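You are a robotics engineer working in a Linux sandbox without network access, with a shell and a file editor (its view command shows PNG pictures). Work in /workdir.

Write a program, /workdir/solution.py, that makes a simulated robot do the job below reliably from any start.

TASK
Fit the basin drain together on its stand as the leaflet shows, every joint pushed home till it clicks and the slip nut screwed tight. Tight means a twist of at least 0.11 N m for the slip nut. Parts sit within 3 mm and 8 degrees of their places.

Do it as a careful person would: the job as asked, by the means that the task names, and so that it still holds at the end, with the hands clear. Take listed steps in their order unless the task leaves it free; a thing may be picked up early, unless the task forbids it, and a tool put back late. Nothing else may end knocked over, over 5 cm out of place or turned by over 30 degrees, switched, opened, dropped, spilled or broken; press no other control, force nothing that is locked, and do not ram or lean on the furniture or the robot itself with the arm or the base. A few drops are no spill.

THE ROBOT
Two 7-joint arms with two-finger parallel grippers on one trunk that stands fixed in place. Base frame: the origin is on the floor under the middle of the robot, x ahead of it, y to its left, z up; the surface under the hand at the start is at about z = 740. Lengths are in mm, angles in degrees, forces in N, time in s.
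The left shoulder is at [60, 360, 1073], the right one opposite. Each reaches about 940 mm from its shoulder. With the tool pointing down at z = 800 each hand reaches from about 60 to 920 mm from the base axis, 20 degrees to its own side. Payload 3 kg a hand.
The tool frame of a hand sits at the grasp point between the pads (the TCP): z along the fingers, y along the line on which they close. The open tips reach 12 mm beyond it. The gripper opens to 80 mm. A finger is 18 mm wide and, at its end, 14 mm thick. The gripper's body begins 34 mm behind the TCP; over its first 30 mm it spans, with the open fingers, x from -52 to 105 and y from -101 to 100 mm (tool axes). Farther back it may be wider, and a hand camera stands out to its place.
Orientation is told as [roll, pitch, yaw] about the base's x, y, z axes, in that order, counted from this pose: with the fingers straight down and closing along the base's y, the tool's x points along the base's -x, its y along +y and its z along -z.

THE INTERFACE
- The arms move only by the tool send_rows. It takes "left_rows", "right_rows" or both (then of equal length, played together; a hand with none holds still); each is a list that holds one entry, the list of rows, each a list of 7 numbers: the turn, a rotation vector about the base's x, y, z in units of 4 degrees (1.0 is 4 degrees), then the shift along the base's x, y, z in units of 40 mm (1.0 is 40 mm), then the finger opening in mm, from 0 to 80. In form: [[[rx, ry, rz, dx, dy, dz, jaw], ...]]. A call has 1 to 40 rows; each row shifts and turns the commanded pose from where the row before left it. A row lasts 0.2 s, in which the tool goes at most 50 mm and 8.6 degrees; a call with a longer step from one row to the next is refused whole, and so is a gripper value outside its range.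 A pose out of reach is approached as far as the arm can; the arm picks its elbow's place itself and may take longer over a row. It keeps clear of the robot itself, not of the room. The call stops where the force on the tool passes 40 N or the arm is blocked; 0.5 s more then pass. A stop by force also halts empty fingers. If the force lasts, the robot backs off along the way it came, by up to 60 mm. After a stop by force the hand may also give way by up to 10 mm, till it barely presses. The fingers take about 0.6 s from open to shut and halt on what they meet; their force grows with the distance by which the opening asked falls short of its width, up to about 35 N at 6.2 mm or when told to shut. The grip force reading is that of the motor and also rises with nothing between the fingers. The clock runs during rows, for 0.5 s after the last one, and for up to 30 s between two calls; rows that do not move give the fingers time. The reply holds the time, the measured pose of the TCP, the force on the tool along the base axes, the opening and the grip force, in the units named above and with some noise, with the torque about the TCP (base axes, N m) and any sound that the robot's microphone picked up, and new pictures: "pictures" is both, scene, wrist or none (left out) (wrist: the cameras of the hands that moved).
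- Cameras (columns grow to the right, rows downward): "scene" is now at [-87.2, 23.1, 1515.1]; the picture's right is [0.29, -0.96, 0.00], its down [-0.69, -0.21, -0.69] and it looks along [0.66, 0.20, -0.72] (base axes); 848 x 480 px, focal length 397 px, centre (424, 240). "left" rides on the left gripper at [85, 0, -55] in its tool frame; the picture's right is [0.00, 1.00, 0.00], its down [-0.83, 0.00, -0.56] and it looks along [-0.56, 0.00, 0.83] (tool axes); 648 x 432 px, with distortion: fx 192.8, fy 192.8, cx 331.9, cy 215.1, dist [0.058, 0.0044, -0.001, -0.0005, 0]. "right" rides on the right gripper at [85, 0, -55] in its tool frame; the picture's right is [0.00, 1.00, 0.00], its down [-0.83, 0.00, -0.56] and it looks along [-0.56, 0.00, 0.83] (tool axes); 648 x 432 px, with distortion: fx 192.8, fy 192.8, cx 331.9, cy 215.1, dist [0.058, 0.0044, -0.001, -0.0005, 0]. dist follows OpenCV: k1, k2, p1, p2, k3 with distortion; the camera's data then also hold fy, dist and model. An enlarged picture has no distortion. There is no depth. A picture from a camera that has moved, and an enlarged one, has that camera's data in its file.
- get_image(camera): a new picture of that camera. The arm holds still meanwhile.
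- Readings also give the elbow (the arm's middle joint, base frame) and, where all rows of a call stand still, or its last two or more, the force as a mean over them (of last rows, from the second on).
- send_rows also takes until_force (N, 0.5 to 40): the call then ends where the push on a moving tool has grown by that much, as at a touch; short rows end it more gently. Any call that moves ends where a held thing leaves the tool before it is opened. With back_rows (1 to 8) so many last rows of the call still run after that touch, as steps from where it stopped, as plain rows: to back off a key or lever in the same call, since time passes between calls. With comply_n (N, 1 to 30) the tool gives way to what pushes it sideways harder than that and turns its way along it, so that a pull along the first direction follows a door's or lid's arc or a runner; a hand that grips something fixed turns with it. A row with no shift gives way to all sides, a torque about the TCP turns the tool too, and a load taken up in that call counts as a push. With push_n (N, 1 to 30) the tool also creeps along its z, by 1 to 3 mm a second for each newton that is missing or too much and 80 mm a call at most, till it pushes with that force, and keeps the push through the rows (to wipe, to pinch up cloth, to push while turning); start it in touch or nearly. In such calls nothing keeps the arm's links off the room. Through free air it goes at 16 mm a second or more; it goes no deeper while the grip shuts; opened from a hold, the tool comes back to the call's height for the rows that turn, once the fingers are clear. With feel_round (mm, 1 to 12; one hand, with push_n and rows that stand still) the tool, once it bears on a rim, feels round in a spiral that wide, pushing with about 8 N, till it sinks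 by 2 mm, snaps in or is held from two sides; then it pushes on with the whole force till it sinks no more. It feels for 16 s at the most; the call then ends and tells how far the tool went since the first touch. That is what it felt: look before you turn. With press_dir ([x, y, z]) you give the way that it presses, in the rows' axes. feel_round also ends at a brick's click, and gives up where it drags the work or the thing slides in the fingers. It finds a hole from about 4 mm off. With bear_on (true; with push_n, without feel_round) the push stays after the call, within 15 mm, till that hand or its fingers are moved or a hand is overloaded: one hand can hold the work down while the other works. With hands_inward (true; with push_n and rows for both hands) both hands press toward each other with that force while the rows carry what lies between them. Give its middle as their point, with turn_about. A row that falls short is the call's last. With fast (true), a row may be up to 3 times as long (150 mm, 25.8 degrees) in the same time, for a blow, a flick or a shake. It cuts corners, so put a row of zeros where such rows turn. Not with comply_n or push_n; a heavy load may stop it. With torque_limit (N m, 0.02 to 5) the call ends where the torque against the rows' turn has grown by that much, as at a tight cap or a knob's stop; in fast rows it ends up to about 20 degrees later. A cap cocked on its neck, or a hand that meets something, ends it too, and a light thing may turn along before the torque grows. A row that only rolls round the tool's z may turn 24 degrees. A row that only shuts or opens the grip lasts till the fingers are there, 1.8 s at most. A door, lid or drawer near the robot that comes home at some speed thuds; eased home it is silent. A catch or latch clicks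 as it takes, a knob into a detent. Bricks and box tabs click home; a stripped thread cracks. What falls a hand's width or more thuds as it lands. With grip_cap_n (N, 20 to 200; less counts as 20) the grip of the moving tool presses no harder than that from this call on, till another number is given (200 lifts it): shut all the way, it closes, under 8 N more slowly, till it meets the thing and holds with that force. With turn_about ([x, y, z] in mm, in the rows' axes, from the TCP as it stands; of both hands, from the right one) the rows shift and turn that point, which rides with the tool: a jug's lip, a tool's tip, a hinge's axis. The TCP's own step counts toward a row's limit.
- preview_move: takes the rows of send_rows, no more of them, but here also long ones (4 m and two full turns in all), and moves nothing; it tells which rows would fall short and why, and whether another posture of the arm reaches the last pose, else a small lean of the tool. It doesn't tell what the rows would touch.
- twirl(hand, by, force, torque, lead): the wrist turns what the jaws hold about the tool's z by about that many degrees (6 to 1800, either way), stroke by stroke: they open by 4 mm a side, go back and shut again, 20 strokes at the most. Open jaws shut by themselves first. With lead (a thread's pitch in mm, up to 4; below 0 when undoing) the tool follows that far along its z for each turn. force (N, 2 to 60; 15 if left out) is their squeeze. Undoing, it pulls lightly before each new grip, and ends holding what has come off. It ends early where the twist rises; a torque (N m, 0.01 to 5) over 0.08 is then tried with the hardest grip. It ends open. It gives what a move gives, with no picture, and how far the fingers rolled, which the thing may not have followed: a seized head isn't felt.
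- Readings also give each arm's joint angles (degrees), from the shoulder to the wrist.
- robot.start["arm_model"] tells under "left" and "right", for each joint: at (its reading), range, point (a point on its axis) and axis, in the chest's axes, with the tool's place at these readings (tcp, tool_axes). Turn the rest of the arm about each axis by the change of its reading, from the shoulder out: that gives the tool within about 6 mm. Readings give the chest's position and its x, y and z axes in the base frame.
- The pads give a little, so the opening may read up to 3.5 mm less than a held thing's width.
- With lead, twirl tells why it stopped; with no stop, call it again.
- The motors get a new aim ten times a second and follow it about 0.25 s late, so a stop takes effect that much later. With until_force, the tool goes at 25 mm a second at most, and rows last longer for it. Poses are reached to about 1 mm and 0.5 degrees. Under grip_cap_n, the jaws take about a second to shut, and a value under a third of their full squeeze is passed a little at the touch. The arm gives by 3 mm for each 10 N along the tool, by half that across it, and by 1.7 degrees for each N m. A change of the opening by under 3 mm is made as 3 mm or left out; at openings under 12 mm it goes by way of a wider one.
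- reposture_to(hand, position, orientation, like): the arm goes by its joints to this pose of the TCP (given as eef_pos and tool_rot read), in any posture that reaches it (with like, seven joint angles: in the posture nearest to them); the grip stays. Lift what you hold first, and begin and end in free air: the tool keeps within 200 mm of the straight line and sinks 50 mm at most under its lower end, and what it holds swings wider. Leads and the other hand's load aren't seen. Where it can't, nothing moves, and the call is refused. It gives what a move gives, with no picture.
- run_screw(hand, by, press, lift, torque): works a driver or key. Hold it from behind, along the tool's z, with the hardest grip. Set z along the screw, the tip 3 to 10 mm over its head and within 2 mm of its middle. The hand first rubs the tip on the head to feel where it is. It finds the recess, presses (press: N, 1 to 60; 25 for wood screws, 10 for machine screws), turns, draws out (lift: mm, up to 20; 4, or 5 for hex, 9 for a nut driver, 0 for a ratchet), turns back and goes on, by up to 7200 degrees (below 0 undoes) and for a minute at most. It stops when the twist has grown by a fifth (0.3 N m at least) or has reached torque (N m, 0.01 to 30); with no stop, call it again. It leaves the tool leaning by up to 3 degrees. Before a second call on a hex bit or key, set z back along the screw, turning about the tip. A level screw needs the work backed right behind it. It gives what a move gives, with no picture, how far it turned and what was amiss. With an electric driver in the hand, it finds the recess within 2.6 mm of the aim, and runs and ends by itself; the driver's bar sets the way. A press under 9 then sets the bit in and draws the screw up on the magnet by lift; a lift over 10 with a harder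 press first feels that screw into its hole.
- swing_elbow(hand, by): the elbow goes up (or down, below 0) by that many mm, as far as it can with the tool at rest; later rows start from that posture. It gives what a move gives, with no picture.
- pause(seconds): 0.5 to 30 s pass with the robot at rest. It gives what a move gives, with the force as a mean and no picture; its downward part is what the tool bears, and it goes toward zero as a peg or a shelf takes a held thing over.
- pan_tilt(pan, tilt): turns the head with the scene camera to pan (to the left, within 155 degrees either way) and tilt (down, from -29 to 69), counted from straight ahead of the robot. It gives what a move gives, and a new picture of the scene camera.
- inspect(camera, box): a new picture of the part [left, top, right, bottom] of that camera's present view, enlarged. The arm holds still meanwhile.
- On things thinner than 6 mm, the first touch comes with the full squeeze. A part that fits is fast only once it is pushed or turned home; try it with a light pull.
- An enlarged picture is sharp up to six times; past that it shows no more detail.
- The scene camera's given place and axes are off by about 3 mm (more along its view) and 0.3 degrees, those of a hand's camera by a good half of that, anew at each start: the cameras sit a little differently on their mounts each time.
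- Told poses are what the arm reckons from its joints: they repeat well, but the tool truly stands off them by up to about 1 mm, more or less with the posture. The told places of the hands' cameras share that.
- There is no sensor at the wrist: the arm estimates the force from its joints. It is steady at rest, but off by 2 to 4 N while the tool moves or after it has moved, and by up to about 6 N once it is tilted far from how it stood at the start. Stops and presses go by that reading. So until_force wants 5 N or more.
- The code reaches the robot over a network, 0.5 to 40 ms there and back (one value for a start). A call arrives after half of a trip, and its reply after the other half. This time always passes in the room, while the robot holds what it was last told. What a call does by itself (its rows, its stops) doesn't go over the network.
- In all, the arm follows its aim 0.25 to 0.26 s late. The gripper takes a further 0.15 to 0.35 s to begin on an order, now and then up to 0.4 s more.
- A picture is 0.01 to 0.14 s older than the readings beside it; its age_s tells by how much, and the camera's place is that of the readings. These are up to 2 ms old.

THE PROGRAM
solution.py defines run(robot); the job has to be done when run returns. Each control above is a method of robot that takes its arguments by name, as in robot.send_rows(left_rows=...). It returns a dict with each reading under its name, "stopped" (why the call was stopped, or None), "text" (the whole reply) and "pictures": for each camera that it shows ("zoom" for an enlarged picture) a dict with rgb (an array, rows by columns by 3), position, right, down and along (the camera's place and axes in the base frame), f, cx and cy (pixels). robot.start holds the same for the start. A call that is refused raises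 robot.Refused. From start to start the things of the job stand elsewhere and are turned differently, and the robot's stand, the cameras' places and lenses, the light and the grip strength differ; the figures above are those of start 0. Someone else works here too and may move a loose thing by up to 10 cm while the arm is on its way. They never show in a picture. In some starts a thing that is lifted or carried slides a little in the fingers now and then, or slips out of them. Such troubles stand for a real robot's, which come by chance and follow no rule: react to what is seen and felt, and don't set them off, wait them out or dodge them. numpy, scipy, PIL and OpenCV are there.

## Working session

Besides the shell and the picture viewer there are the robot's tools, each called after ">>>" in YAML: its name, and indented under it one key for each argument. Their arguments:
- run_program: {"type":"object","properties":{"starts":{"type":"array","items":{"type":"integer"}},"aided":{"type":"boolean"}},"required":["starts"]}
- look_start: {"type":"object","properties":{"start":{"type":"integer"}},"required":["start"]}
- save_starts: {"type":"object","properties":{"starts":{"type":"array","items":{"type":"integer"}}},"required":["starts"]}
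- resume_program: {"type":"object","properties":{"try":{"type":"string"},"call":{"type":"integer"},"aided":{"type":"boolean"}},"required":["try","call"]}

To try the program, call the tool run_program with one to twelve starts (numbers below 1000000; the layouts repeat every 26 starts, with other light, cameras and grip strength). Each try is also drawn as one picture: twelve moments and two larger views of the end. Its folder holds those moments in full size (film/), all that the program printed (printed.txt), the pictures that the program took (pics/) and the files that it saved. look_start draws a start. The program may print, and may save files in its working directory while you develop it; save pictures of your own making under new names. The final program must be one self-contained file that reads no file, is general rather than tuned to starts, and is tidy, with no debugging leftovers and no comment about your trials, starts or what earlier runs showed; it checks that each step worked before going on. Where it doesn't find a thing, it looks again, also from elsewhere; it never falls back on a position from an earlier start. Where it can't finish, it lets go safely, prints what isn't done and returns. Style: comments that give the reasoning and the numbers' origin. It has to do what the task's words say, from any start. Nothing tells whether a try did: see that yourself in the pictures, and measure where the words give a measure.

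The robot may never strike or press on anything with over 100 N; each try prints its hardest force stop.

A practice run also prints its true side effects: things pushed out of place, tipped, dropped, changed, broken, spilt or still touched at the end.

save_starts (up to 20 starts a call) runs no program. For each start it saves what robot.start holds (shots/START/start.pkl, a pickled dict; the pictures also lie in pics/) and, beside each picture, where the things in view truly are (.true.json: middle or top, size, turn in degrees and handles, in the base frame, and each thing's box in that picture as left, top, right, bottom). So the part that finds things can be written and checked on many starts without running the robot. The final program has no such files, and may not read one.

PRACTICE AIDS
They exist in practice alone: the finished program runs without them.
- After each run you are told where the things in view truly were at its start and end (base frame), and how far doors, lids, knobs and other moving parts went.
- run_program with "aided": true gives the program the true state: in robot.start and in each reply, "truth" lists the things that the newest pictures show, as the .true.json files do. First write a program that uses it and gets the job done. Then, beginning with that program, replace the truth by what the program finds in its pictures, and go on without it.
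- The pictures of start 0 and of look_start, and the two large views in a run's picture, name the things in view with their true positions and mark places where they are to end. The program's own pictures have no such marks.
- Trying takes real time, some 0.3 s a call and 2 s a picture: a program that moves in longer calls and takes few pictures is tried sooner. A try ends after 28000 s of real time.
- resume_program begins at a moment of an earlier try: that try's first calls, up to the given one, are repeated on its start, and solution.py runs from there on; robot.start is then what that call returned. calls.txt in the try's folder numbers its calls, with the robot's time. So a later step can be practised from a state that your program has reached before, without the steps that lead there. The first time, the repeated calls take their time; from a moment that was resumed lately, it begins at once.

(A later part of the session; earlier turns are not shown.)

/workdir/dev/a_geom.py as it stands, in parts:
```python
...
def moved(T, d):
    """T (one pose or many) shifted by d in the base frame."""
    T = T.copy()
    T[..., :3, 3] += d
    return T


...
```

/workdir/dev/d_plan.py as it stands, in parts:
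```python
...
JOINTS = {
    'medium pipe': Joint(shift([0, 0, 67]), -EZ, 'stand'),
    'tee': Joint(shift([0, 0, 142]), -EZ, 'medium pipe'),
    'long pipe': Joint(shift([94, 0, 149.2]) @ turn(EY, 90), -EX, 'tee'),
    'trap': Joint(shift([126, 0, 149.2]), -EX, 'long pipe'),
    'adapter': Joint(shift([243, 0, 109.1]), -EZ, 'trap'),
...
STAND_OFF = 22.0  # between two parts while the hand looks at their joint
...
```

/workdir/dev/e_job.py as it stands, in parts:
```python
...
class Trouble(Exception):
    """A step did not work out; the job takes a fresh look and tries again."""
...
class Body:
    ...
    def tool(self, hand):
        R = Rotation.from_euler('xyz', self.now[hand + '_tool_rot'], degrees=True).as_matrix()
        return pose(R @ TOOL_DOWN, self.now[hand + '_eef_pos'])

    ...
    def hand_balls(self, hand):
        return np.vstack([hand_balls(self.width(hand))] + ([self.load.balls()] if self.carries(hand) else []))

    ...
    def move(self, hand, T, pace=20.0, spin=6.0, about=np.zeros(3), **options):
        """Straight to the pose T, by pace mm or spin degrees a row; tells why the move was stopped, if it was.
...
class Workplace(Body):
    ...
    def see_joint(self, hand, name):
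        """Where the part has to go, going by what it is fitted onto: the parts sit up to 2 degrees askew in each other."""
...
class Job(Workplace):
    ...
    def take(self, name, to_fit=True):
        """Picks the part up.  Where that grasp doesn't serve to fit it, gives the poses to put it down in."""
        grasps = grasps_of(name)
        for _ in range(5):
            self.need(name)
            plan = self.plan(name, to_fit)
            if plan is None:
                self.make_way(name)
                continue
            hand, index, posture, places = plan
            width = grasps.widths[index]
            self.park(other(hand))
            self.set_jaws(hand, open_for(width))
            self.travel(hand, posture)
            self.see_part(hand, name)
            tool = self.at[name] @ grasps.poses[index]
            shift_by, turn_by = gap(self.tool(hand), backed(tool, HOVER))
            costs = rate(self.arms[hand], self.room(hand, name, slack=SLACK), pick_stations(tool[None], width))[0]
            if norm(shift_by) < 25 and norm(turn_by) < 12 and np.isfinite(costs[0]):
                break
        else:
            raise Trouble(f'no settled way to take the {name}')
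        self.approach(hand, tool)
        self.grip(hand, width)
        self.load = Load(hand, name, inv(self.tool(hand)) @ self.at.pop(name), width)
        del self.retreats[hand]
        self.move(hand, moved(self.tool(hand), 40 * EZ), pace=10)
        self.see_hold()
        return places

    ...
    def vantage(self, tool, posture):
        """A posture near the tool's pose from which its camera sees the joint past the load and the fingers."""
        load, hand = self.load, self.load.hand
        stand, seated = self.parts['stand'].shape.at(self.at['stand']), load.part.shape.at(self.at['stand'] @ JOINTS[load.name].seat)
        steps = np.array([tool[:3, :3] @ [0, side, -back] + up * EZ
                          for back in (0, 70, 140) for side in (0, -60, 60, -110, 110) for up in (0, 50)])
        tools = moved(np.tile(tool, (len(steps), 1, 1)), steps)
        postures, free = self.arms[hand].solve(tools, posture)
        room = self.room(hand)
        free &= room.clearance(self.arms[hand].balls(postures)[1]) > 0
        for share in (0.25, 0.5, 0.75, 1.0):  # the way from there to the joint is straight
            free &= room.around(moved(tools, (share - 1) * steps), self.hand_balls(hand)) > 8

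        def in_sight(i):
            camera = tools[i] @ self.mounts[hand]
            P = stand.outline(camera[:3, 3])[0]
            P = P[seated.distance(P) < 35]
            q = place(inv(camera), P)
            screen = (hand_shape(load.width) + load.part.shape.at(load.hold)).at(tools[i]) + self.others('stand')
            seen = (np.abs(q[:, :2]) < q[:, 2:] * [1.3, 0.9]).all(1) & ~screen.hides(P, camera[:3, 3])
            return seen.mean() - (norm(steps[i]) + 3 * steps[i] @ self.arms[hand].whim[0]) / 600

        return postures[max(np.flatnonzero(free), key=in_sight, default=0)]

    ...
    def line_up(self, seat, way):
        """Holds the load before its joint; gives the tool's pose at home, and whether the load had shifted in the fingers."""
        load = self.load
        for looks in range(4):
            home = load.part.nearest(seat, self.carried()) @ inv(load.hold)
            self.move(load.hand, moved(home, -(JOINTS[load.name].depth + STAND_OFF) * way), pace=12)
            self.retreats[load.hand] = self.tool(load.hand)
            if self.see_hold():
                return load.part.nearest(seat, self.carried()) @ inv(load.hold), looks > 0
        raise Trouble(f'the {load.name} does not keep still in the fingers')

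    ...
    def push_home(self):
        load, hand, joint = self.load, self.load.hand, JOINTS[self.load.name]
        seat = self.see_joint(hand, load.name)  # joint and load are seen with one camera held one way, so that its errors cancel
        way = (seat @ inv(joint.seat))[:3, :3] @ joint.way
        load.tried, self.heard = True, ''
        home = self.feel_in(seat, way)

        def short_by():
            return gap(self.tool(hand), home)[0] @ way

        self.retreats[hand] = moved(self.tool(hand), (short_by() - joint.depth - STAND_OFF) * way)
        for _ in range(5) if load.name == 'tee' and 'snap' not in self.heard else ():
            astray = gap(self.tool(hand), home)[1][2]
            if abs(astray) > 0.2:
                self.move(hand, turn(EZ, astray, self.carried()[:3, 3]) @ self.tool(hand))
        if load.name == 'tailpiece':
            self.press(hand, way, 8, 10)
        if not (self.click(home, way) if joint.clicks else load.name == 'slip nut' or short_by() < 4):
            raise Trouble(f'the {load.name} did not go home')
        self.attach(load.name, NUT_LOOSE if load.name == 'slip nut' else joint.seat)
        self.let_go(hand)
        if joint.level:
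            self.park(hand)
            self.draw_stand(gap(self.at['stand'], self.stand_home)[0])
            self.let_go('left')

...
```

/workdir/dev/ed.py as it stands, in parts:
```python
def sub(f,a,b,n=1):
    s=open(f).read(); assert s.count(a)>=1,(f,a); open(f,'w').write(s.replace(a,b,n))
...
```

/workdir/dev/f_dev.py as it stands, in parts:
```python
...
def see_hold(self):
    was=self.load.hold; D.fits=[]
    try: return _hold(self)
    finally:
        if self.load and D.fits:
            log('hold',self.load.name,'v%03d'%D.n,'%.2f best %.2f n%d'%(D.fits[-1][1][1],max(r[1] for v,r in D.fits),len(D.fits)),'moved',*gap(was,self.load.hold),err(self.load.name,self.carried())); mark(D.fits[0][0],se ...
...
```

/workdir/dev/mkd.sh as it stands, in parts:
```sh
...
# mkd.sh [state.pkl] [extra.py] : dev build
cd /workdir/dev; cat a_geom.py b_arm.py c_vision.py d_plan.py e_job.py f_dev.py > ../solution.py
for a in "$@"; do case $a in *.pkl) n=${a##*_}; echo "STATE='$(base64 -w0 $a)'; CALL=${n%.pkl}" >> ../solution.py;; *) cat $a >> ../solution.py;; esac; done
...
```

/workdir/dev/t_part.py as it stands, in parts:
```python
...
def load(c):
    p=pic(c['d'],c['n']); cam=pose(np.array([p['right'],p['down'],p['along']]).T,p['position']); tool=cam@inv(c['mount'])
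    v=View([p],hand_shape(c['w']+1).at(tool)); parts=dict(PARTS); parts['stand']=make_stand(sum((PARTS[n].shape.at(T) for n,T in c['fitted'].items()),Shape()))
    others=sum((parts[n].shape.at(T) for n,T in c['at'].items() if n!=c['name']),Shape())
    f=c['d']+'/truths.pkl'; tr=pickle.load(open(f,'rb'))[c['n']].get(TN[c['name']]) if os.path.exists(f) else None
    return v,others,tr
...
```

```bash
cd /workdir/dev; cat d_plan.py
```

```text
# --------------------------------------------------------------------------------------- planning

class Joint:
    """A part's seat in the stand's frame, the way it goes there, onto what, and how far it is from first touch to home."""

    def __init__(self, seat, way, onto, depth=SOCKET, clicks=True):
        self.seat, self.way, self.onto, self.depth, self.clicks, self.level = seat, way, onto, depth, clicks, way[2] == 0

    def mouth(self, part):
        """The point of the joint's axis at which the part's leading end first touches."""
        return self.seat[:3, 3] + self.way * ((part.skin @ self.seat[:3, :3].T @ self.way).max() - self.depth)


# In the leaflet's order.  Each seat follows from the one before, the parts' lengths and the depth of a socket.
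JOINTS = {
    'medium pipe': Joint(shift([0, 0, 67]), -EZ, 'stand'),
    'tee': Joint(shift([0, 0, 142]), -EZ, 'medium pipe'),
    'long pipe': Joint(shift([94, 0, 149.2]) @ turn(EY, 90), -EX, 'tee'),
    'trap': Joint(shift([126, 0, 149.2]), -EX, 'long pipe'),
    'adapter': Joint(shift([243, 0, 109.1]), -EZ, 'trap'),
    'tailpiece': Joint(shift([243, 0, 170]), -EZ, 'adapter', 40, clicks=False),
    'slip nut': Joint(shift([243, 0, 190]), -EZ, 'tailpiece', 22, clicks=False),  # from there it falls onto the thread
    'short pipe': Joint(shift([0, 0, 208]), -EZ, 'tee'),
    'cap': Joint(shift([0, 0, 221]), -EZ, 'short pipe', 16),
}
NUT_LOOSE = shift([243, 0, 150])  # where the nut comes to rest on the thread
NUT_PITCH, NUT_TRAVEL = 2.2, 6.5  # it seats after three turns
NUT_AHEAD, NUT_OPEN = 4.0, 64.0   # the pads' middle lies that far beyond the TCP; the opening clears the ribs by 4.5 mm
ASTRIDE = 22.0    # with that opening the fingertips sit astride a part that lies, and on the rim of one that stands
STAND_OFF = 22.0  # between two parts while the hand looks at their joint
HOVER = 85.0      # the hand looks at a part from this far back: there its camera's axis meets the fingers'
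LEAN = 100.0      # how far from straight down the fingers may point
SECOND_GRASP = 2.5  # what putting a part down in between costs; 1 is about a joint at the end of its range
SLACK = 2.5       # what a plan may be off when its part has been measured again
BACK_OFF = 50.0   # then the fingers are clear of what they let go


def backed(T, by):
    return T @ shift(-by * EZ)


def open_for(width):
    return min(80.0, width + 20.0)


def balls_at(T, balls):
    return np.concatenate([place(T, balls[:, :3]), np.broadcast_to(balls[:, 3:], (len(T), len(balls), 1))], 2)


class Balls:
    """An arm in one posture, as a thing in the other's way."""

    def __init__(self, balls):
        self.middles, self.radii = balls[:, :3], balls[:, 3]

    def skin(self):
        return np.vstack([self.middles - self.radii[:, None], self.middles + self.radii[:, None]])

    def distance(self, P):
        return (cdist(P, self.middles) - self.radii).min(1)


class Room:
    """What an arm must keep clear of: things (Shape or Balls), the wall on the left, and the bench.

    slack: how much of the room wanted may be given up.
    """

    def __init__(self, things, wall=np.inf, slack=0.0, floor=BENCH_Z):
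        self.wall, self.slack, self.floor = wall, slack, floor - slack
        self.things = [(thing, skin.min(0), skin.max(0)) for thing in things for skin in [thing.skin()]]

    def clearance(self, balls):
        """For n sets of balls (n x m x 4), the room that each has; what is over 30 mm is not told apart."""
        P, r = balls[..., :3].reshape(-1, 3), balls[..., 3].ravel()
        room = np.minimum(self.wall - P[:, 1] - r, 30)
        lowest, highest = np.ascontiguousarray(P.T - r - 30), np.ascontiguousarray(P.T + r + 30)
        for thing, low, high in self.things:
            near = np.flatnonzero((lowest < high[:, None]).all(0) & (highest > low[:, None]).all(0))
            room[near] = np.minimum(room[near], thing.distance(P[near]) - r[near])
        room = np.minimum(room + self.slack, 5 * (P[:, 2] - r - self.floor))  # the bench's height is surer than the rest
        return room.reshape(balls.shape[:2]).min(1)

    def around(self, T, balls):
        """The room that the balls have when carried to each of the poses T; in batches, to spare the memory."""
        return np.concatenate([self.clearance(balls_at(some, balls)) for some in np.array_split(T, 1 + len(T) // 100)])


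class Grasps:
    """All ways to hold a part, as the tool's poses in its frame, and the widths.

    Grasps of one kind differ only by a spin or a reversal that leaves the part looking the same.
    """

    def __init__(self, part):
        # The pads' middle is 4 mm beyond the TCP.  The trap has only one hold, and lies far out: it needs more choice.
        step, backs = (7.5, (4, 9)) if part is PARTS['trap'] else (15, (3,))
        steps = np.arange(0, 360, step)
        poses, widths, touches, alone = [], [], [], Room([part.shape], floor=-np.inf)
        for point, axis, width in part.holds:
            y = square_to(axis)[0]
            first = pose(np.column_stack([np.cross(y, axis), y, axis]), point)
            tools = np.array([first @ turn(EZ, a) for a in steps])[:, None] @ np.array([turn(EY, a) for a in steps])
            tools = np.array([backed(tools, back) for back in backs]).reshape(-1, 4, 4)
            for back, opening in ((0, width + 2), (0, open_for(width)), (20, open_for(width)), (40, open_for(width))):
                tools = tools[alone.around(backed(tools, back), hand_balls(opening)) > 0]
            poses.append(tools)
            widths += [width] * len(tools)
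            line = point + np.outer(np.arange(-15.5, 16), axis)
            line = place(inv(tools), line[part.shape.distance(line + (width / 2 - 1) * y) < 0])
            touches.append((np.abs(line[..., ::2] - [0, 4]) < 9).all(2).sum(1))
        self.poses, self.widths = np.concatenate(poses), np.array(widths)
        self.risks = 1.5 * ramp(np.concatenate(touches), 13, 8)  # a pad that touches along less than 13 mm may lose the part
        sight = unit(part.middle - place(self.poses, HAND_CAMERA[None])[:, 0])
        self.risks += 1.5 * ramp(np.degrees(np.arccos(np.abs(sight[:, 2]))), 33, 20)  # seen end on, it hardly shows how it leans
        self.kinds = np.arange(len(self.poses))
        self.alike = np.eye(4)[None]
        if part.is_round:
            traits = self.poses[:, 2] * (np.sign(self.poses[:, 2, 3:]) if part.reversible else 1)
            self.kinds = np.unique(np.round(traits, 2) + 0.0, axis=0, return_inverse=True)[1].ravel()
            self.alike = np.array([turn(EZ, a) @ end for a in steps for end in [UPRIGHT, UPSIDE_DOWN][:1 + part.reversible]])

    def by_kind(self, costs):
        """The least cost of each kind, along the last axis."""
        best = np.full((self.kinds.max() + 1, *costs.shape[:-1]), np.inf)
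        np.minimum.at(best, self.kinds, costs.T)
        return best.T

    def over_bench(self, T):
        """Which grasps the bench itself allows on the part at T."""
        tools = T @ self.poses
        return (Room([]).around(tools, hand_balls(open_for(self.widths.min()))) > 0) & (-tools[:, 2, 2] > np.cos(np.radians(LEAN)))


@functools.cache
def grasps_of(name):
    return Grasps(PARTS[name])


@functools.cache
def load_balls(part):
    """Points on the part, some 10 mm apart at the least."""
    skin = part.skin[np.unique(np.round(part.skin / 14), axis=0, return_index=True)[1]]
    return np.hstack([skin, np.zeros((len(skin), 1))])


def rate(arm, room, stations):
    """The cost of n ways of doing a thing (inf: can't be done), and the arm's posture at the first station of each.

    stations: the tool's poses (n x 4 x 4) and its balls, for each place that the hand goes through
    in straight moves.
    """
    down = -stations[0][0][:, 2, 2]
    costs, postures = np.full(len(down), np.inf), np.zeros((len(down), 7))
    live = np.flatnonzero(down > np.cos(np.radians(LEAN)))
    gaps = np.full(len(down), 30.0)
    for tools, balls in stations[::-1]:
        if len(live):
            gaps[live] = np.minimum(gaps[live], room.around(tools[live], balls))
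            live = live[gaps[live] > 0]
    strain, Q = np.zeros(len(down)), None
    for tools, _ in stations:
        if not len(live):
            return costs, postures
        first = Q is None
        Q, reached = arm.solve(tools[live], Q)
        if first:
            postures[live] = Q
        gaps[live] = np.minimum(gaps[live], room.clearance(arm.balls(Q)[1]))
        strain[live] = np.maximum(strain[live], arm.strain(Q)[0])
        good = reached & (gaps[live] > 0)
        live, Q = live[good], Q[good]
    whims = (stations[0][0][:, :3, :3] * arm.whim).sum((1, 2))
    costs[live] = (strain + 1.5 * np.exp(-gaps.clip(0) / 5) + 0.6 * (1 - down) + whims)[live]
    return costs, postures


def pick_stations(tools, width):
    """Looking, coming in, and lifted; putting a part down is the same backwards."""
    wide = hand_balls(open_for(width))
    return [(backed(tools, HOVER), wide), (backed(tools, HOVER / 2), wide), (tools, wide), (moved(tools, 40 * EZ), hand_balls(width))]


def fit_stations(tools, width, way, depth):
    """Looking at the joint, half way, home, let go and backed off.

    To push with 30 N the arm has to aim 12 mm beyond home, as it gives, and so does the arm that holds the stand.
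    """
    shut, loose = hand_balls(width - 1), hand_balls(width + 14)
    far = -(depth + STAND_OFF) * way
    return [(moved(tools, far), shut), (moved(tools, far / 2), shut), (tools, shut), (moved(tools, 12 * way), shut[-3:]),
            (tools, loose), (backed(tools, BACK_OFF / 2), loose), (backed(tools, BACK_OFF), loose)]


def rate_grasps(arm, room, grasps, places, stations, tried=True):
    """rate() for the grasps of a part (columns) at each of some places (rows)."""
    costs, postures = np.full((len(places), len(grasps.poses)), np.inf), np.zeros((len(places), len(grasps.poses), 7))
    for width in np.unique(grasps.widths):
        these = (grasps.widths == width) & tried
        tools = places[:, None] @ grasps.poses[these]
        found = rate(arm, room, stations(tools.reshape(-1, 4, 4), width))
        costs[:, these], postures[:, these] = found[0].reshape(tools.shape[:2]), found[1].reshape(*tools.shape[:2], 7)
    return costs + grasps.risks, postures


def spare_places(room, part, front):
    """For each of the part's rests, poses to put it down in: at the clearest spot of each strip of the bench."""
    spots = []
    for y in np.arange(-220, room.wall - 200, 150):
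        grid = np.mgrid[front + part.size:800:15, y:y + 150:15, 0:1].reshape(3, -1).T
        free = np.min([shape.distance(grid + (BENCH_Z + 20) * EZ) for shape, _, _ in room.things], axis=0)
        spots.append(grid[(np.minimum(free, part.size + 80) - 0.12 * grid[:, 0]).argmax()])  # near is better than far
    for lies in part.lies(30):
        places = np.array([moved(lie, spot) for spot in spots for lie in lies])
        yield places[room.around(moved(places, 8 * EZ), load_balls(part)) > 15]


def via_bench(arms, rooms, name, front, before, after):
    """Ways to put the part down and take it anew: the places, and for each hand the cost by place and kind of grasp.

    before, after: for each hand and kind of grasp, the cost up to the put-down, and from the new pick on.
    """
    part, grasps = PARTS[name], grasps_of(name)

    def at_places(hand, places, flat, elsewhere):
        """For some 30 of the kinds, spread over the cheaper ones: what they cost at each place, and elsewhere."""
        kinds = np.unique(grasps.kinds[flat & np.isfinite(elsewhere[grasps.kinds])])
        kinds = kinds[np.argsort(elsewhere[kinds])][:90]
        tried = flat & np.isin(grasps.kinds, kinds[::1 + len(kinds) // 35])
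        return grasps.by_kind(rate_grasps(arms[hand], rooms[hand], grasps, places, pick_stations, tried)[0]) + elsewhere

    found, costs = [], {hand: [] for hand in arms}
    for rest, places in zip(part.rests, spare_places(rooms['left'], part, front)):
        flat = grasps.over_bench(rest)
        if any(np.isfinite(before[hand][grasps.kinds[flat]]).any() for hand in arms):
            onward = np.min([at_places(hand, places, flat, after[hand]).min(1) for hand in arms], axis=0)
            onward += SECOND_GRASP + (part.is_round and abs(rest[2, 2]) < 0.9)  # on its side it may roll
            found.append(places[np.isfinite(onward)])
            for hand in arms:
                costs[hand].append(at_places(hand, found[-1], flat, before[hand]) + onward[np.isfinite(onward), None])
    nowhere = np.full((1, grasps.kinds.max() + 1), np.inf)
    return np.concatenate(found + [UPRIGHT[None]]), {hand: np.vstack(costs[hand] + [nowhere]) for hand in arms}


def plan_pick(arms, rooms, name, T, fit_costs, front):
    """Chooses how to take the part that lies at T: (hand, grasp, posture at the hover, poses to put it down in).

    fit_costs tells for each hand what it costs to fit the part in each kind of grasp.  Where no
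    grasp serves both for taking and for fitting, the part is put down another way in between.
    """
    grasps = grasps_of(name)
    picks, postures = {}, {}
    for hand, arm in arms.items():
        (picks[hand],), (postures[hand],) = rate_grasps(arm, rooms[hand], grasps, T[None], pick_stations)
    takes = {hand: grasps.by_kind(picks[hand]) for hand in arms}

    def by_way_of_bench(after):
        places, costs = via_bench(arms, rooms, name, front, takes, after)
        return [(table.min(), hand, kind, places[np.argsort(table[:, kind])[:min(6, np.isfinite(table[:, kind]).sum())]])
                for hand, table in costs.items() for kind in [table.min(0).argmin()]]

    plans = [(costs.min(), hand, costs.argmin(), None) for hand in arms for costs in [takes[hand] + fit_costs[hand]]]
    if min(plan[0] for plan in plans) > SECOND_GRASP:
        plans += by_way_of_bench(fit_costs)
    if min(plan[0] for plan in plans) == np.inf:  # twice, then: the first time just to bring other grasps within reach
        anyhow = grasps.by_kind(np.where(grasps.over_bench(T), 0, np.inf))
        later = via_bench(arms, rooms, name, front, dict.fromkeys(arms, anyhow), fit_costs)[1]
        plans += by_way_of_bench({hand: later[hand].min(0) for hand in arms})
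    cost, hand, kind, places = min(plans, key=lambda plan: plan[0])
    index = np.where(grasps.kinds == kind, picks[hand], np.inf).argmin()
    return None if np.isinf(cost) else (hand, index, postures[hand][index], places)


def plan_strokes(arms, rooms, centre):
    """Chooses how to turn the nut about the point centre: (hand, first pose of the tool, arc, posture at the hover).

    The tailpiece stands 65 mm proud of the nut, and the gripper's body begins 34 mm behind the
    pads.  So the hand can't come from above and roll: it comes from the side and swings round.
    """
    tools = np.array([shift(centre) @ turn(EZ, a) @ pose(TOOL_DOWN) @ turn(EY, lean) @ shift(-NUT_AHEAD * EZ)
                      for lean in (-82, -74, -66, 66, 74, 82) for a in np.arange(0, 360, 7.5)])
    balls, plans = hand_balls(NUT_OPEN), []
    for hand, arm in arms.items():
        for arc in (90, 75, 60, 45, 30):
            swung = [turn(EZ, -a, centre) @ tools for a in range(0, arc + 1, 15)]
            path = [backed(tools, HOVER), backed(tools, HOVER / 2), *swung, *(moved(T, -NUT_TRAVEL * EZ) for T in swung[::-1])]
            costs, postures = rate(arm, rooms[hand], [(T, balls) for T in path])
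            plans.append((costs.min() + 120 / arc, hand, tools[costs.argmin()], arc, postures[costs.argmin()]))
    cost, *plan = min(plans, key=lambda plan: plan[0])
    return None if np.isinf(cost) else plan


def plan_drag(arms, rooms, name, T, fit_costs, front):
    """Chooses how to draw the part at T to where it can be taken, with the fingertips pressing on it.

    Gives (hand, the tool's pose in the part's frame, the pull, posture at the hover).
    """
    part, grasps, balls = PARTS[name], grasps_of(name), hand_balls(ASTRIDE)
    middle = place(T, part.middle[None])[0]
    tools = np.array([shift(middle) @ turn(EZ, a) @ pose(TOOL_DOWN) @ turn(EY, lean) @ shift(-13 * EZ)
                      for a in range(0, 360, 15) for lean in (-30, -15, 0, 15, 30)])
    alone = Room([part.shape.at(T)], floor=-np.inf)
    heights = np.array([alone.around(moved(tools, height * EZ), balls) > 0 for height in range(70)]).argmax(0)
    tools = moved(tools, np.outer(heights, EZ))

    def worth(end):
        """What taking the part costs there; where that can't be done yet, nearer is better."""
        takes = {hand: grasps.by_kind(rate_grasps(arms[hand], rooms[hand], grasps, end[None], pick_stations)[0][0]) for hand in arms}
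        return min(end[0, 3] / 30, *((takes[hand] + np.minimum(fit_costs[hand], 2 * SECOND_GRASP)).min() for hand in arms))

    plans = [(np.inf,)]
    for way in (turn(EZ, angle)[:3, 0] for angle in range(0, 360, 30)):
        for by in (35, 70, 105):
            pull = by * way
            swept = np.array([moved(T, pull - back * way + 8 * EZ) for back in (0, 17)])
            if rooms['left'].around(swept, load_balls(part)).min() < 4 or middle[0] + pull[0] < front + part.size / 2:
                break
            path = [(poses, balls) for poses in (backed(tools, HOVER), tools, moved(tools, pull / 2), moved(tools, pull))]
            then = functools.cache(lambda: worth(moved(T, pull)) + by / 100)
            for hand, arm in arms.items():
                costs, postures = rate(arm, rooms[hand], path)
                best = (costs + heights / 3).argmin()  # the lower the tips sit, the better they hold
                if np.isfinite(costs[best]):
                    plans.append((costs[best] + heights[best] / 3 + then(), hand, inv(T) @ tools[best], pull, postures[best]))
    cost, *plan = min(plans, key=lambda plan: plan[0])
    return None if np.isinf(cost) else plan


def find_route(arm, room, start, goal, balls):
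    """Postures that lead from start to goal by straight moves of the joints, or None.  balls: the hand and its load."""
    def sweep(Q):
        tools, links = arm.balls(Q)
        return tools[:, :3, 3], np.minimum(room.clearance(links), room.around(tools, balls))

    ends, spare = sweep(np.array([start, goal]))

    def is_free(a, b):
        spots, gaps = sweep(np.linspace(a, b, 3 + int(np.abs(b - a).max() / 1.5)))
        # The room wanted, but near either end only what is there.
        return (gaps >= np.minimum((spare - 2 + wanted / 120 * cdist(spots, ends)).min(1), wanted)).all()

    def ways_out(q):
        """Postures that the arm gets to freely from q, each with a cost; straight up is cheapest."""
        T = arm.chain(q[None])[0][0]
        out = (T[:3, 3] - arm.points[0]) * [1, 1, 0]
        up = EZ - 0.3 * ramp(norm(out), 600, 720) * unit(out)  # a hand that is far out also has to come nearer
        steps = [by * up for by in (50, 110, 200)]
        steps += [by * way + height * up for way in (-T[:3, 2], -EX, EX, -EY, EY) for by, height in ((70, 70), (160, 30))]
        postures = arm.solve(np.array([moved(T, step) for step in steps]), q)[0]
        return [(0, q)] + [(step[2] + 3 * norm(step[:2]), p) for step, p in zip(steps, postures) if is_free(q, p)]

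    scatter = np.random.default_rng(0)
    for wanted in (18, 8):
        if is_free(start, goal):
            return [goal]
        lasts = ways_out(goal)
        pairs = sorted(((h + k, a, b) for h, a in ways_out(start) for k, b in lasts), key=lambda pair: pair[0])
        for _, a, b in pairs:
            if is_free(a, b):
                return [a, b, goal]
        for _ in range(150):
            _, a, b = pairs[scatter.integers(len(pairs))]
            detour = np.clip((a + b) / 2 + scatter.normal(0, 20, 7) - 15 * np.eye(7)[1], *arm.limits.T)  # the shoulder raised
            if is_free(a, detour) and is_free(detour, b):
                return [a, detour, b, goal]
    return None
```

```bash
cd /workdir/dev; cat ed.py; cat f_dev.py; cat mkd.sh mk.sh l.sh; cat > e1.py <<'EOF'
from ed import *
f='e_job.py'
sub(f,"""            self.move(load.hand, moved(home, -(JOINTS[load.name].depth + STAND_OFF) * way), pace=12)
            self.retreats[load.hand] = self.tool(load.hand)
""","""            self.retreats.setdefault(load.hand, self.tool(load.hand))
            if self.move(load.hand, moved(home, -(JOINTS[load.name].depth + STAND_OFF) * way), pace=12, until_force=20):
                raise Trouble(f'the {load.name} met something on its way')
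            self.retreats[load.hand] = self.tool(load.hand)
""")
sub(f,"""        seat = self.see_joint(hand, load.name)  # joint and load""","""        self.see_hold()
        seat = self.see_joint(hand, load.name)  # joint and load""")
sub(f,"for up in (0, 50)])","for up in (25, 60)])")
sub(f,"self.hand_balls(hand)) > 8\n","self.hand_balls(hand)) > 8 * share\n")
EOF
python3 e1.py; grep -n "up in (25" e_job.py; grep -n "8 \* share" e_job.py
```

```text
def sub(f,a,b,n=1):
    s=open(f).read(); assert s.count(a)>=1,(f,a); open(f,'w').write(s.replace(a,b,n))
def span(f,a,b,new):
    s=open(f).read(); i=s.index(a); j=s.index(b,i+1); open(f,'w').write(s[:i]+new+s[j:])


# ============ development wrapper
import pickle, time, traceback, base64
np.set_printoptions(precision=1,suppress=True,linewidth=250)
TN={'stand':'drain stand','medium pipe':'medium drain pipe','tee':'sanitary tee','long pipe':'long drain pipe','trap':'drain trap','adapter':'trap adapter','tailpiece':'chrome tailpiece','slip nut':'slip nut','short pipe':'short drain pipe','cap':'test cap'}
class D: truths={}; f=None; n=0; truth={}; name=''; job=None; k=0; view=None; im=None
def log(*a): print(*a,file=D.f,flush=True)
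def tr(*names): return ' | '.join('%s %s y%s t%s'%(n[:4],[int(c) for c in D.truth[TN[n]]['centre']],D.truth[TN[n]]['yaw'],D.truth[TN[n]]['tilt']) for n in names if TN.get(n) in D.truth)
class Spy:
    def __init__(s,r): s.r=r; s.start=r.start; s.Refused=r.Refused
    def __getattr__(s,c):
        def f(**k):
            D.n+=1
            try: r=getattr(s.r,c)(**k)
            except s.r.Refused as e: D.n-=1; log('REFUSED',c,k,e); raise
            for t in r.get('truth') or []: D.truth[t['name']]=t
            if c=='inspect': D.truths[D.n]=dict(D.truth)
            if c in('send_rows','reposture_to','twirl'):
                h=k.get('hand') or ('left' if 'left_rows' in k else 'right')
                o={a:np.round(b,2).tolist() for a,b in k.items() if a not in('hand','left_rows','right_rows','pictures','position','orientation','like','press_dir','turn_about')}
                known=('t:','left_','right_','chest','head','left joints','right joints','stops so far','truth')
                extra=[l.replace('the force on the tool changed by as much as was asked','FORCE').split('; the commanded')[0] for l in r['text'].split('\n') if l and not l.startswith(known)]
                dq=' dq%.0f'%np.abs(np.array(k['like'])-r[h+'_joint angles']).max() if 'like' in k else ''
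                log('  %d %s %s t%.0f'%(D.n,c[:4],h[0],r['t']),o or '',np.array(r[h+'_eef_pos']),np.array(r[h+'_tool_rot']),'F',np.array(r[h+'_ft_force']),'w%.1f'%r[h+'_grip_width']+dq,extra or '',tr(D.name,'stand') if o or extra else '')
            return r
        return f
def rgb_of(v):
    l,a,b=cv2.split(v.tones); g=l-(a-b)/3
    return np.clip(np.exp(np.dstack([g-b,g,g+a]))-10,0,255).astype(np.uint8).copy()
def flush():
    if D.view is not None: cv2.imwrite('v%03d.jpg'%D.k,D.im)
    D.view=None
def mark(v,shape,others=Shape(),col=(0,255,0)):
    if v is not D.view:
        flush(); D.view=v; D.im=rgb_of(v); D.k=D.n
    for u in v.pixels(v.outline(shape,others)[0]): cv2.circle(D.im,tuple(int(x) for x in np.round(u*16)),10,col,-1,cv2.LINE_AA,4)
def wrap(cls,name,after):
    old=getattr(cls,name) if isinstance(cls,type) else cls[name]
    def new(*a,**k):
        t=time.process_time(); r=old(*a,**k); after(r,time.process_time()-t,*a,**k); return r
    if isinstance(cls,type): setattr(cls,name,new)
    else: cls[name]=new
def pname(part): return next((n for n,p in PARTS.items() if p is part),'stand')
def err(n,T):
    c=place(T,(np.array([102.5,0,23.5]) if n=='stand' else PARTS[n].middle)[None])[0]
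    return '%s err%s'%(c,c-D.truth[TN[n]]['centre'] if TN.get(n) in D.truth else '')
def a_search(r,t,view,part,others,area,expected=None):
    log('search',pname(part),'v%03d m%.2f'%(D.n,r[1]),'' if r[0] is None else err(pname(part),r[0]),'%.1fs'%t)
    mark(view,part.shape.at(r[0] if r[0] is not None else np.eye(4)),others)
D.fits=[]
def a_settle(r,t,view,shape,T,play,others,*a,**k):
    if play is not ON_BENCH and play is not LEANING:
        n=next((n for n,p in PARTS.items() if p.shape is shape),'stand'); d,w=gap(T,r[0])
        if play[1]==2: D.fits.append((view,r)); return
        log('settle',n,'v%03d e%.2f'%(D.n,r[1]),'moved',d,w,err(n,r[0]),'yaw%.1f'%heading(r[0][:3,0])); mark(view,shape.at(r[0]),others,(0,255,0) if n=='stand' else (0,255,255))
_hold=Workplace.see_hold
def see_hold(self):
    was=self.load.hold; D.fits=[]
    try: return _hold(self)
    finally:
        if self.load and D.fits:
            log('hold',self.load.name,'v%03d'%D.n,'%.2f best %.2f n%d'%(D.fits[-1][1][1],max(r[1] for v,r in D.fits),len(D.fits)),'moved',*gap(was,self.load.hold),err(self.load.name,self.carried())); mark(D.fits[0][0],self.load.part.shape.at(self.carried()),Shape(),(255,0,255))
Workplace.see_hold=see_hold
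def snapshot(self):
    l=self.load
    return dict(n=D.n,at=dict(self.at),fitted=dict(self.fitted),rough=set(self.rough),mounts=self.mounts,load=l and (l.hand,l.name,l.hold,l.width),now={k:v for k,v in self.now.items() if k.startswith(('left','right'))},truth=dict(D.truth))
D.records=[]
def a_look(r,t,self,hand,P,margin):
    import sys; D.records.append({**snapshot(self),'kind':sys._getframe(2).f_code.co_name,'hand':hand})
wrap(Body,'look',a_look)
def a_dip(home,t,self,seat,way):
    hand=self.load.hand; D.records.append({**snapshot(self),'kind':'dip','hand':hand,'home':home}); d=gap(home,self.tool(hand))[0]; log('dip',self.load.name,'off',d-way*(d@way),'short %.1f'%(-d@way))
wrap(Job,'feel_in',a_dip)
wrap(Job,'attach',lambda r,t,self,name,seat: self.load and D.records.append({**snapshot(self),'kind':'seated','hand':self.load.hand}))
def a_plan(r,t,arms,rooms,name,T,*a):
    log('plan',name,None if r is None else (r[0],'hold',grasps_of(name).poses[r[1]][:3,3],'z',(T@grasps_of(name).poses[r[1]])[:3,2],'q',r[2].round(),None if r[3] is None else r[3][0][:3,3]),'%.1fs'%t)
G=globals(); wrap(G,'search',a_search); wrap(G,'settle',a_settle); wrap(G,'plan_pick',a_plan)
_persist=Job.persist
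def persist(self,step,tries=8):
    name=getattr(step,'args',['tighten' if getattr(step,'__name__','')=='tighten' else 'end'])[0]
    if D.skip and name!=D.skip: return None
    D.skip=None
    D.name={'tighten':'slip nut'}.get(name,name); D.job=self; log('=====',name,'call',D.n,'cpu %.0f'%time.process_time())
    st={k:v for k,v in self.__dict__.items() if k not in('robot','now','parts','arms')}
    st['lenses']={k:{**v,'rgb':v['rgb'].shape} for k,v in st['lenses'].items()}
    if self.load is None: pickle.dump((st,D.model,name),open('state_%d.pkl'%D.n,'wb'))
    return _persist(self,step,min(tries,G.get('TRIES',8)))
Job.persist=persist; D.skip=None; D.troubles=[]
def t_init(self,*a):
    Exception.__init__(self,*a); log('TROUBLE',D.n,*a); D.troubles.append('%d %s'%(D.n,a[0]))
Trouble.__init__=t_init
def a_strokes(r,t,*a): log('strokes',None if r is None else (r[0],r[2],r[1][:3,2],r[3].round()),'%.1fs'%t)
wrap(G,'plan_strokes',a_strokes)
wrap(G,'plan_drag',lambda r,t,*a: log('drag',r and (r[0],r[2],r[3].round()),'%.1fs'%t))
wrap(Job,'see_nut',lambda r,t,*a: log('nut down %.1f'%r))
def a_confirm(r,t,view,part,T,others,reach=6.0):
    if reach==9.0: D.conf.append('%s %.2f'%(pname(part)[:3],r[1]))
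D.conf=[]; wrap(G,'confirm',a_confirm)
def a_survey(r,t,self): log('survey',' '.join(D.conf),'bias',self.bias,'wall %.0f'%self.wall); D.conf=[]
wrap(Workplace,'survey',a_survey)
_run=run; _init=Job.__init__
def run(robot):
    D.f=open('log.txt','w'); spy=Spy(robot)
    for t in robot.start.get('truth') or []: D.truth[t['name']]=t
    if 'STATE' in G:
        st,D.model,D.skip=pickle.loads(base64.b64decode(STATE)); D.n=CALL
        st['lenses']={k:{**v,'rgb':np.zeros(v['rgb'],np.uint8)} for k,v in st['lenses'].items()}
        spy.start={**robot.start,'arm_model':D.model,'pictures':st['lenses']}
        def init(self,r):
            _init(self,r); self.__dict__.update(st)
            self.parts['stand']=make_stand(sum((PARTS[n].shape.at(T) for n,T in self.fitted.items()), Shape()))
        Job.__init__=init
    else: D.model=robot.start['arm_model']
    try: _run(spy)
    except Exception: log(traceback.format_exc()); print(traceback.format_exc()[-400:])
    pickle.dump(D.records,open('records.pkl','wb')); pickle.dump(D.truths,open('truths.pkl','wb')); flush(); log('cpu %.0f'%time.process_time()); print('; '.join(D.troubles)[:200])
#!/bin/bash
# mkd.sh [state.pkl] [extra.py] : dev build
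cd /workdir/dev; cat a_geom.py b_arm.py c_vision.py d_plan.py e_job.py f_dev.py > ../solution.py
for a in "$@"; do case $a in *.pkl) n=${a##*_}; echo "STATE='$(base64 -w0 $a)'; CALL=${n%.pkl}" >> ../solution.py;; *) cat $a >> ../solution.py;; esac; done
python3 -m py_compile ../solution.py
#!/bin/bash
# usage: mk.sh files... -> solution.py
cd /workdir/dev; cat "$@" > ../solution.py
#!/bin/bash
# l.sh RUN FROMCALL TOCALL [nofilter]
awk -v a=$2 -v b=$3 '/^  [0-9]+ /{n=$1} /^=====/{n=$(NF-2)} n>=a&&n<=b' /workdir/runs/$1/log.txt | sed 's/ | stan.*//; s/stopped in row/row/; s/ (left hand)//; s/ (right hand)//; s/until_force/uf/' | grep -v "${4:-^survey\|repo}" | tr -s ' ' | cut -c1-${W:-210}
559:                          for back in (0, 70, 140) for side in (0, -60, 60, -110, 110) for up in (25, 60)])
565:            free &= room.around(moved(tools, (share - 1) * steps), self.hand_balls(hand)) > 8 * share
```

```bash
cd /workdir/dev; cat both.sh; cat t_kin.py | head -60; ./mkd.sh; (nohup ./both.sh t_kin.py > kin.txt 2>&1 &)
```

```text
#!/bin/bash
export OMP_NUM_THREADS=1; f=$1; shift; l=${@:-$(seq 0 25)}; echo $l | tr ' ' '\n' | xargs -P2 -n1 python3 $f 2>&1 | grep -v "^ \|^Traceback" | sort -n | cut -c1-260
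from t_plan import *
import resource,warnings; warnings.simplefilter('ignore')
exec(open('e_job.py').read())
class Fake:
    class Refused(Exception): pass
    def __init__(s,st):
        s.start=st; s.now=dict(st); chest=pose(np.array(st['chest axes']).T,st['chest position']); s.A={h:Arm(st['arm_model'][h],chest) for h in HANDS}; s.n=0; s.job=None; s.want=50; s.turned=0
    def set(s,h,q):
        T=s.A[h].chain(np.array(q)[None])[0][0]; s.now[h+'_joint angles']=list(q); s.now[h+'_eef_pos']=T[:3,3]
        s.now[h+'_tool_rot']=Rotation.from_matrix(T[:3,:3]@TOOL_DOWN).as_euler('xyz',degrees=True); s.n+=1
        return {**s.now,'stopped':None,'text':'heard: snap'}
    def reposture_to(s,hand,position,orientation,like): return s.set(hand,like)
    def send_rows(s,turn_about=(0,0,0),torque_limit=None,**k):
        h='left' if 'left_rows' in k else 'right'; rows=np.array(k[h+'_rows'][0]); q=np.array(s.now[h+'_joint angles'],float); T=s.A[h].chain(q[None])[0][0]
        s.now[h+'_grip_width']=rows[-1,6] or s.want; ab=T[:3,:3].T@np.array(turn_about,float)
        if torque_limit:
            s.turned+=1
            if s.turned>2: return {**s.set(h,q),'stopped':'torque'}
        for r in rows:
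            T=moved(turn(r[:3]*4,1,T[:3,3]+T[:3,:3]@ab)@T,r[3:6]*40); Q,ok=s.A[h].solve(T[None],q); q=Q[0]
        if not ok[0]: OUT.append('(unreached)')
        return s.set(h,q)
OUT=[]
def wrap(cls,name,after):
    old=getattr(cls,name) if isinstance(cls,type) else cls[name]
    def new(*a,**k):
        r=old(*a,**k); after(r,*a,**k); return r
    if isinstance(cls,type): setattr(cls,name,new)
    else: cls[name]=new
wrap(globals(),'plan_pick',lambda p,arms,rooms,n,T,*a: OUT.append('%s:%s'%(n[:3],'%s%s'%(p[0][0],'' if p[3] is None else '>') if p else 'NONE')))
wrap(Job,'draw_stand',lambda r,j,by: norm(by)>20 and OUT.append('d%.0f'%norm(by)))
wrap(globals(),'plan_drag',lambda p,*a,**k: OUT.append('drag:%s'%((p[0],p[2].round().tolist()) if p else 'NONE',)))
wrap(globals(),'plan_strokes',lambda p,*a: OUT.append('str:%s'%('%s%d'%(p[0][0],p[2]) if p else 'NONE')))
class KJob(Job):
    def survey(s):
        for h in HANDS: s.park(h)
    def see_part(s,*a): pass
    def see_stand(s,*a,**k): pass
    def see_hold(s): return True
    def see_joint(s,h,n): return s.at['stand']@JOINTS[n].seat
    def see_nut(s,h): return 6.5*(s.robot.turned>0)
    def grip(s,h,w): s.robot.want=w-1; Job.grip(s,h,w)
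def trial(s,change=None):
    st,at=layout(s); r=Fake(st); j=KJob(r); OUT.clear(); t0=time.time()
    if change: change(at)
    for h in HANDS: j.park(h)
    j.at=at; j.wall={1:830,21:778}.get(s,731); j.front=min(place(T,PARTS[n].skin)[:,0].min() for n,T in at.items()); j.stand_home=at['stand']
    for n in [*list(JOINTS)[:7],'tighten',*list(JOINTS)[7:]]:
        tr=j.persist(j.tighten if n=='tighten' else functools.partial(j.fit,n),tries=1)
        if tr:
            OUT.append('<<%s>>'%tr); j.load=None; j.at.pop(n,None); j.back_away()
            if n!='tighten': j.attach(n,NUT_LOOSE if n=='slip nut' else JOINTS[n].seat)
    print(s,' '.join(OUT),'slid%.0f'%norm(gap(j.stand_home,j.at['stand'])[0]),'%d calls %.0fs %dMB'%(r.n,time.time()-t0,resource.getrusage(0).ru_maxrss/1024),flush=True)
if __name__=='__main__':
    for s in map(int,sys.argv[1:]): trial(s)
```

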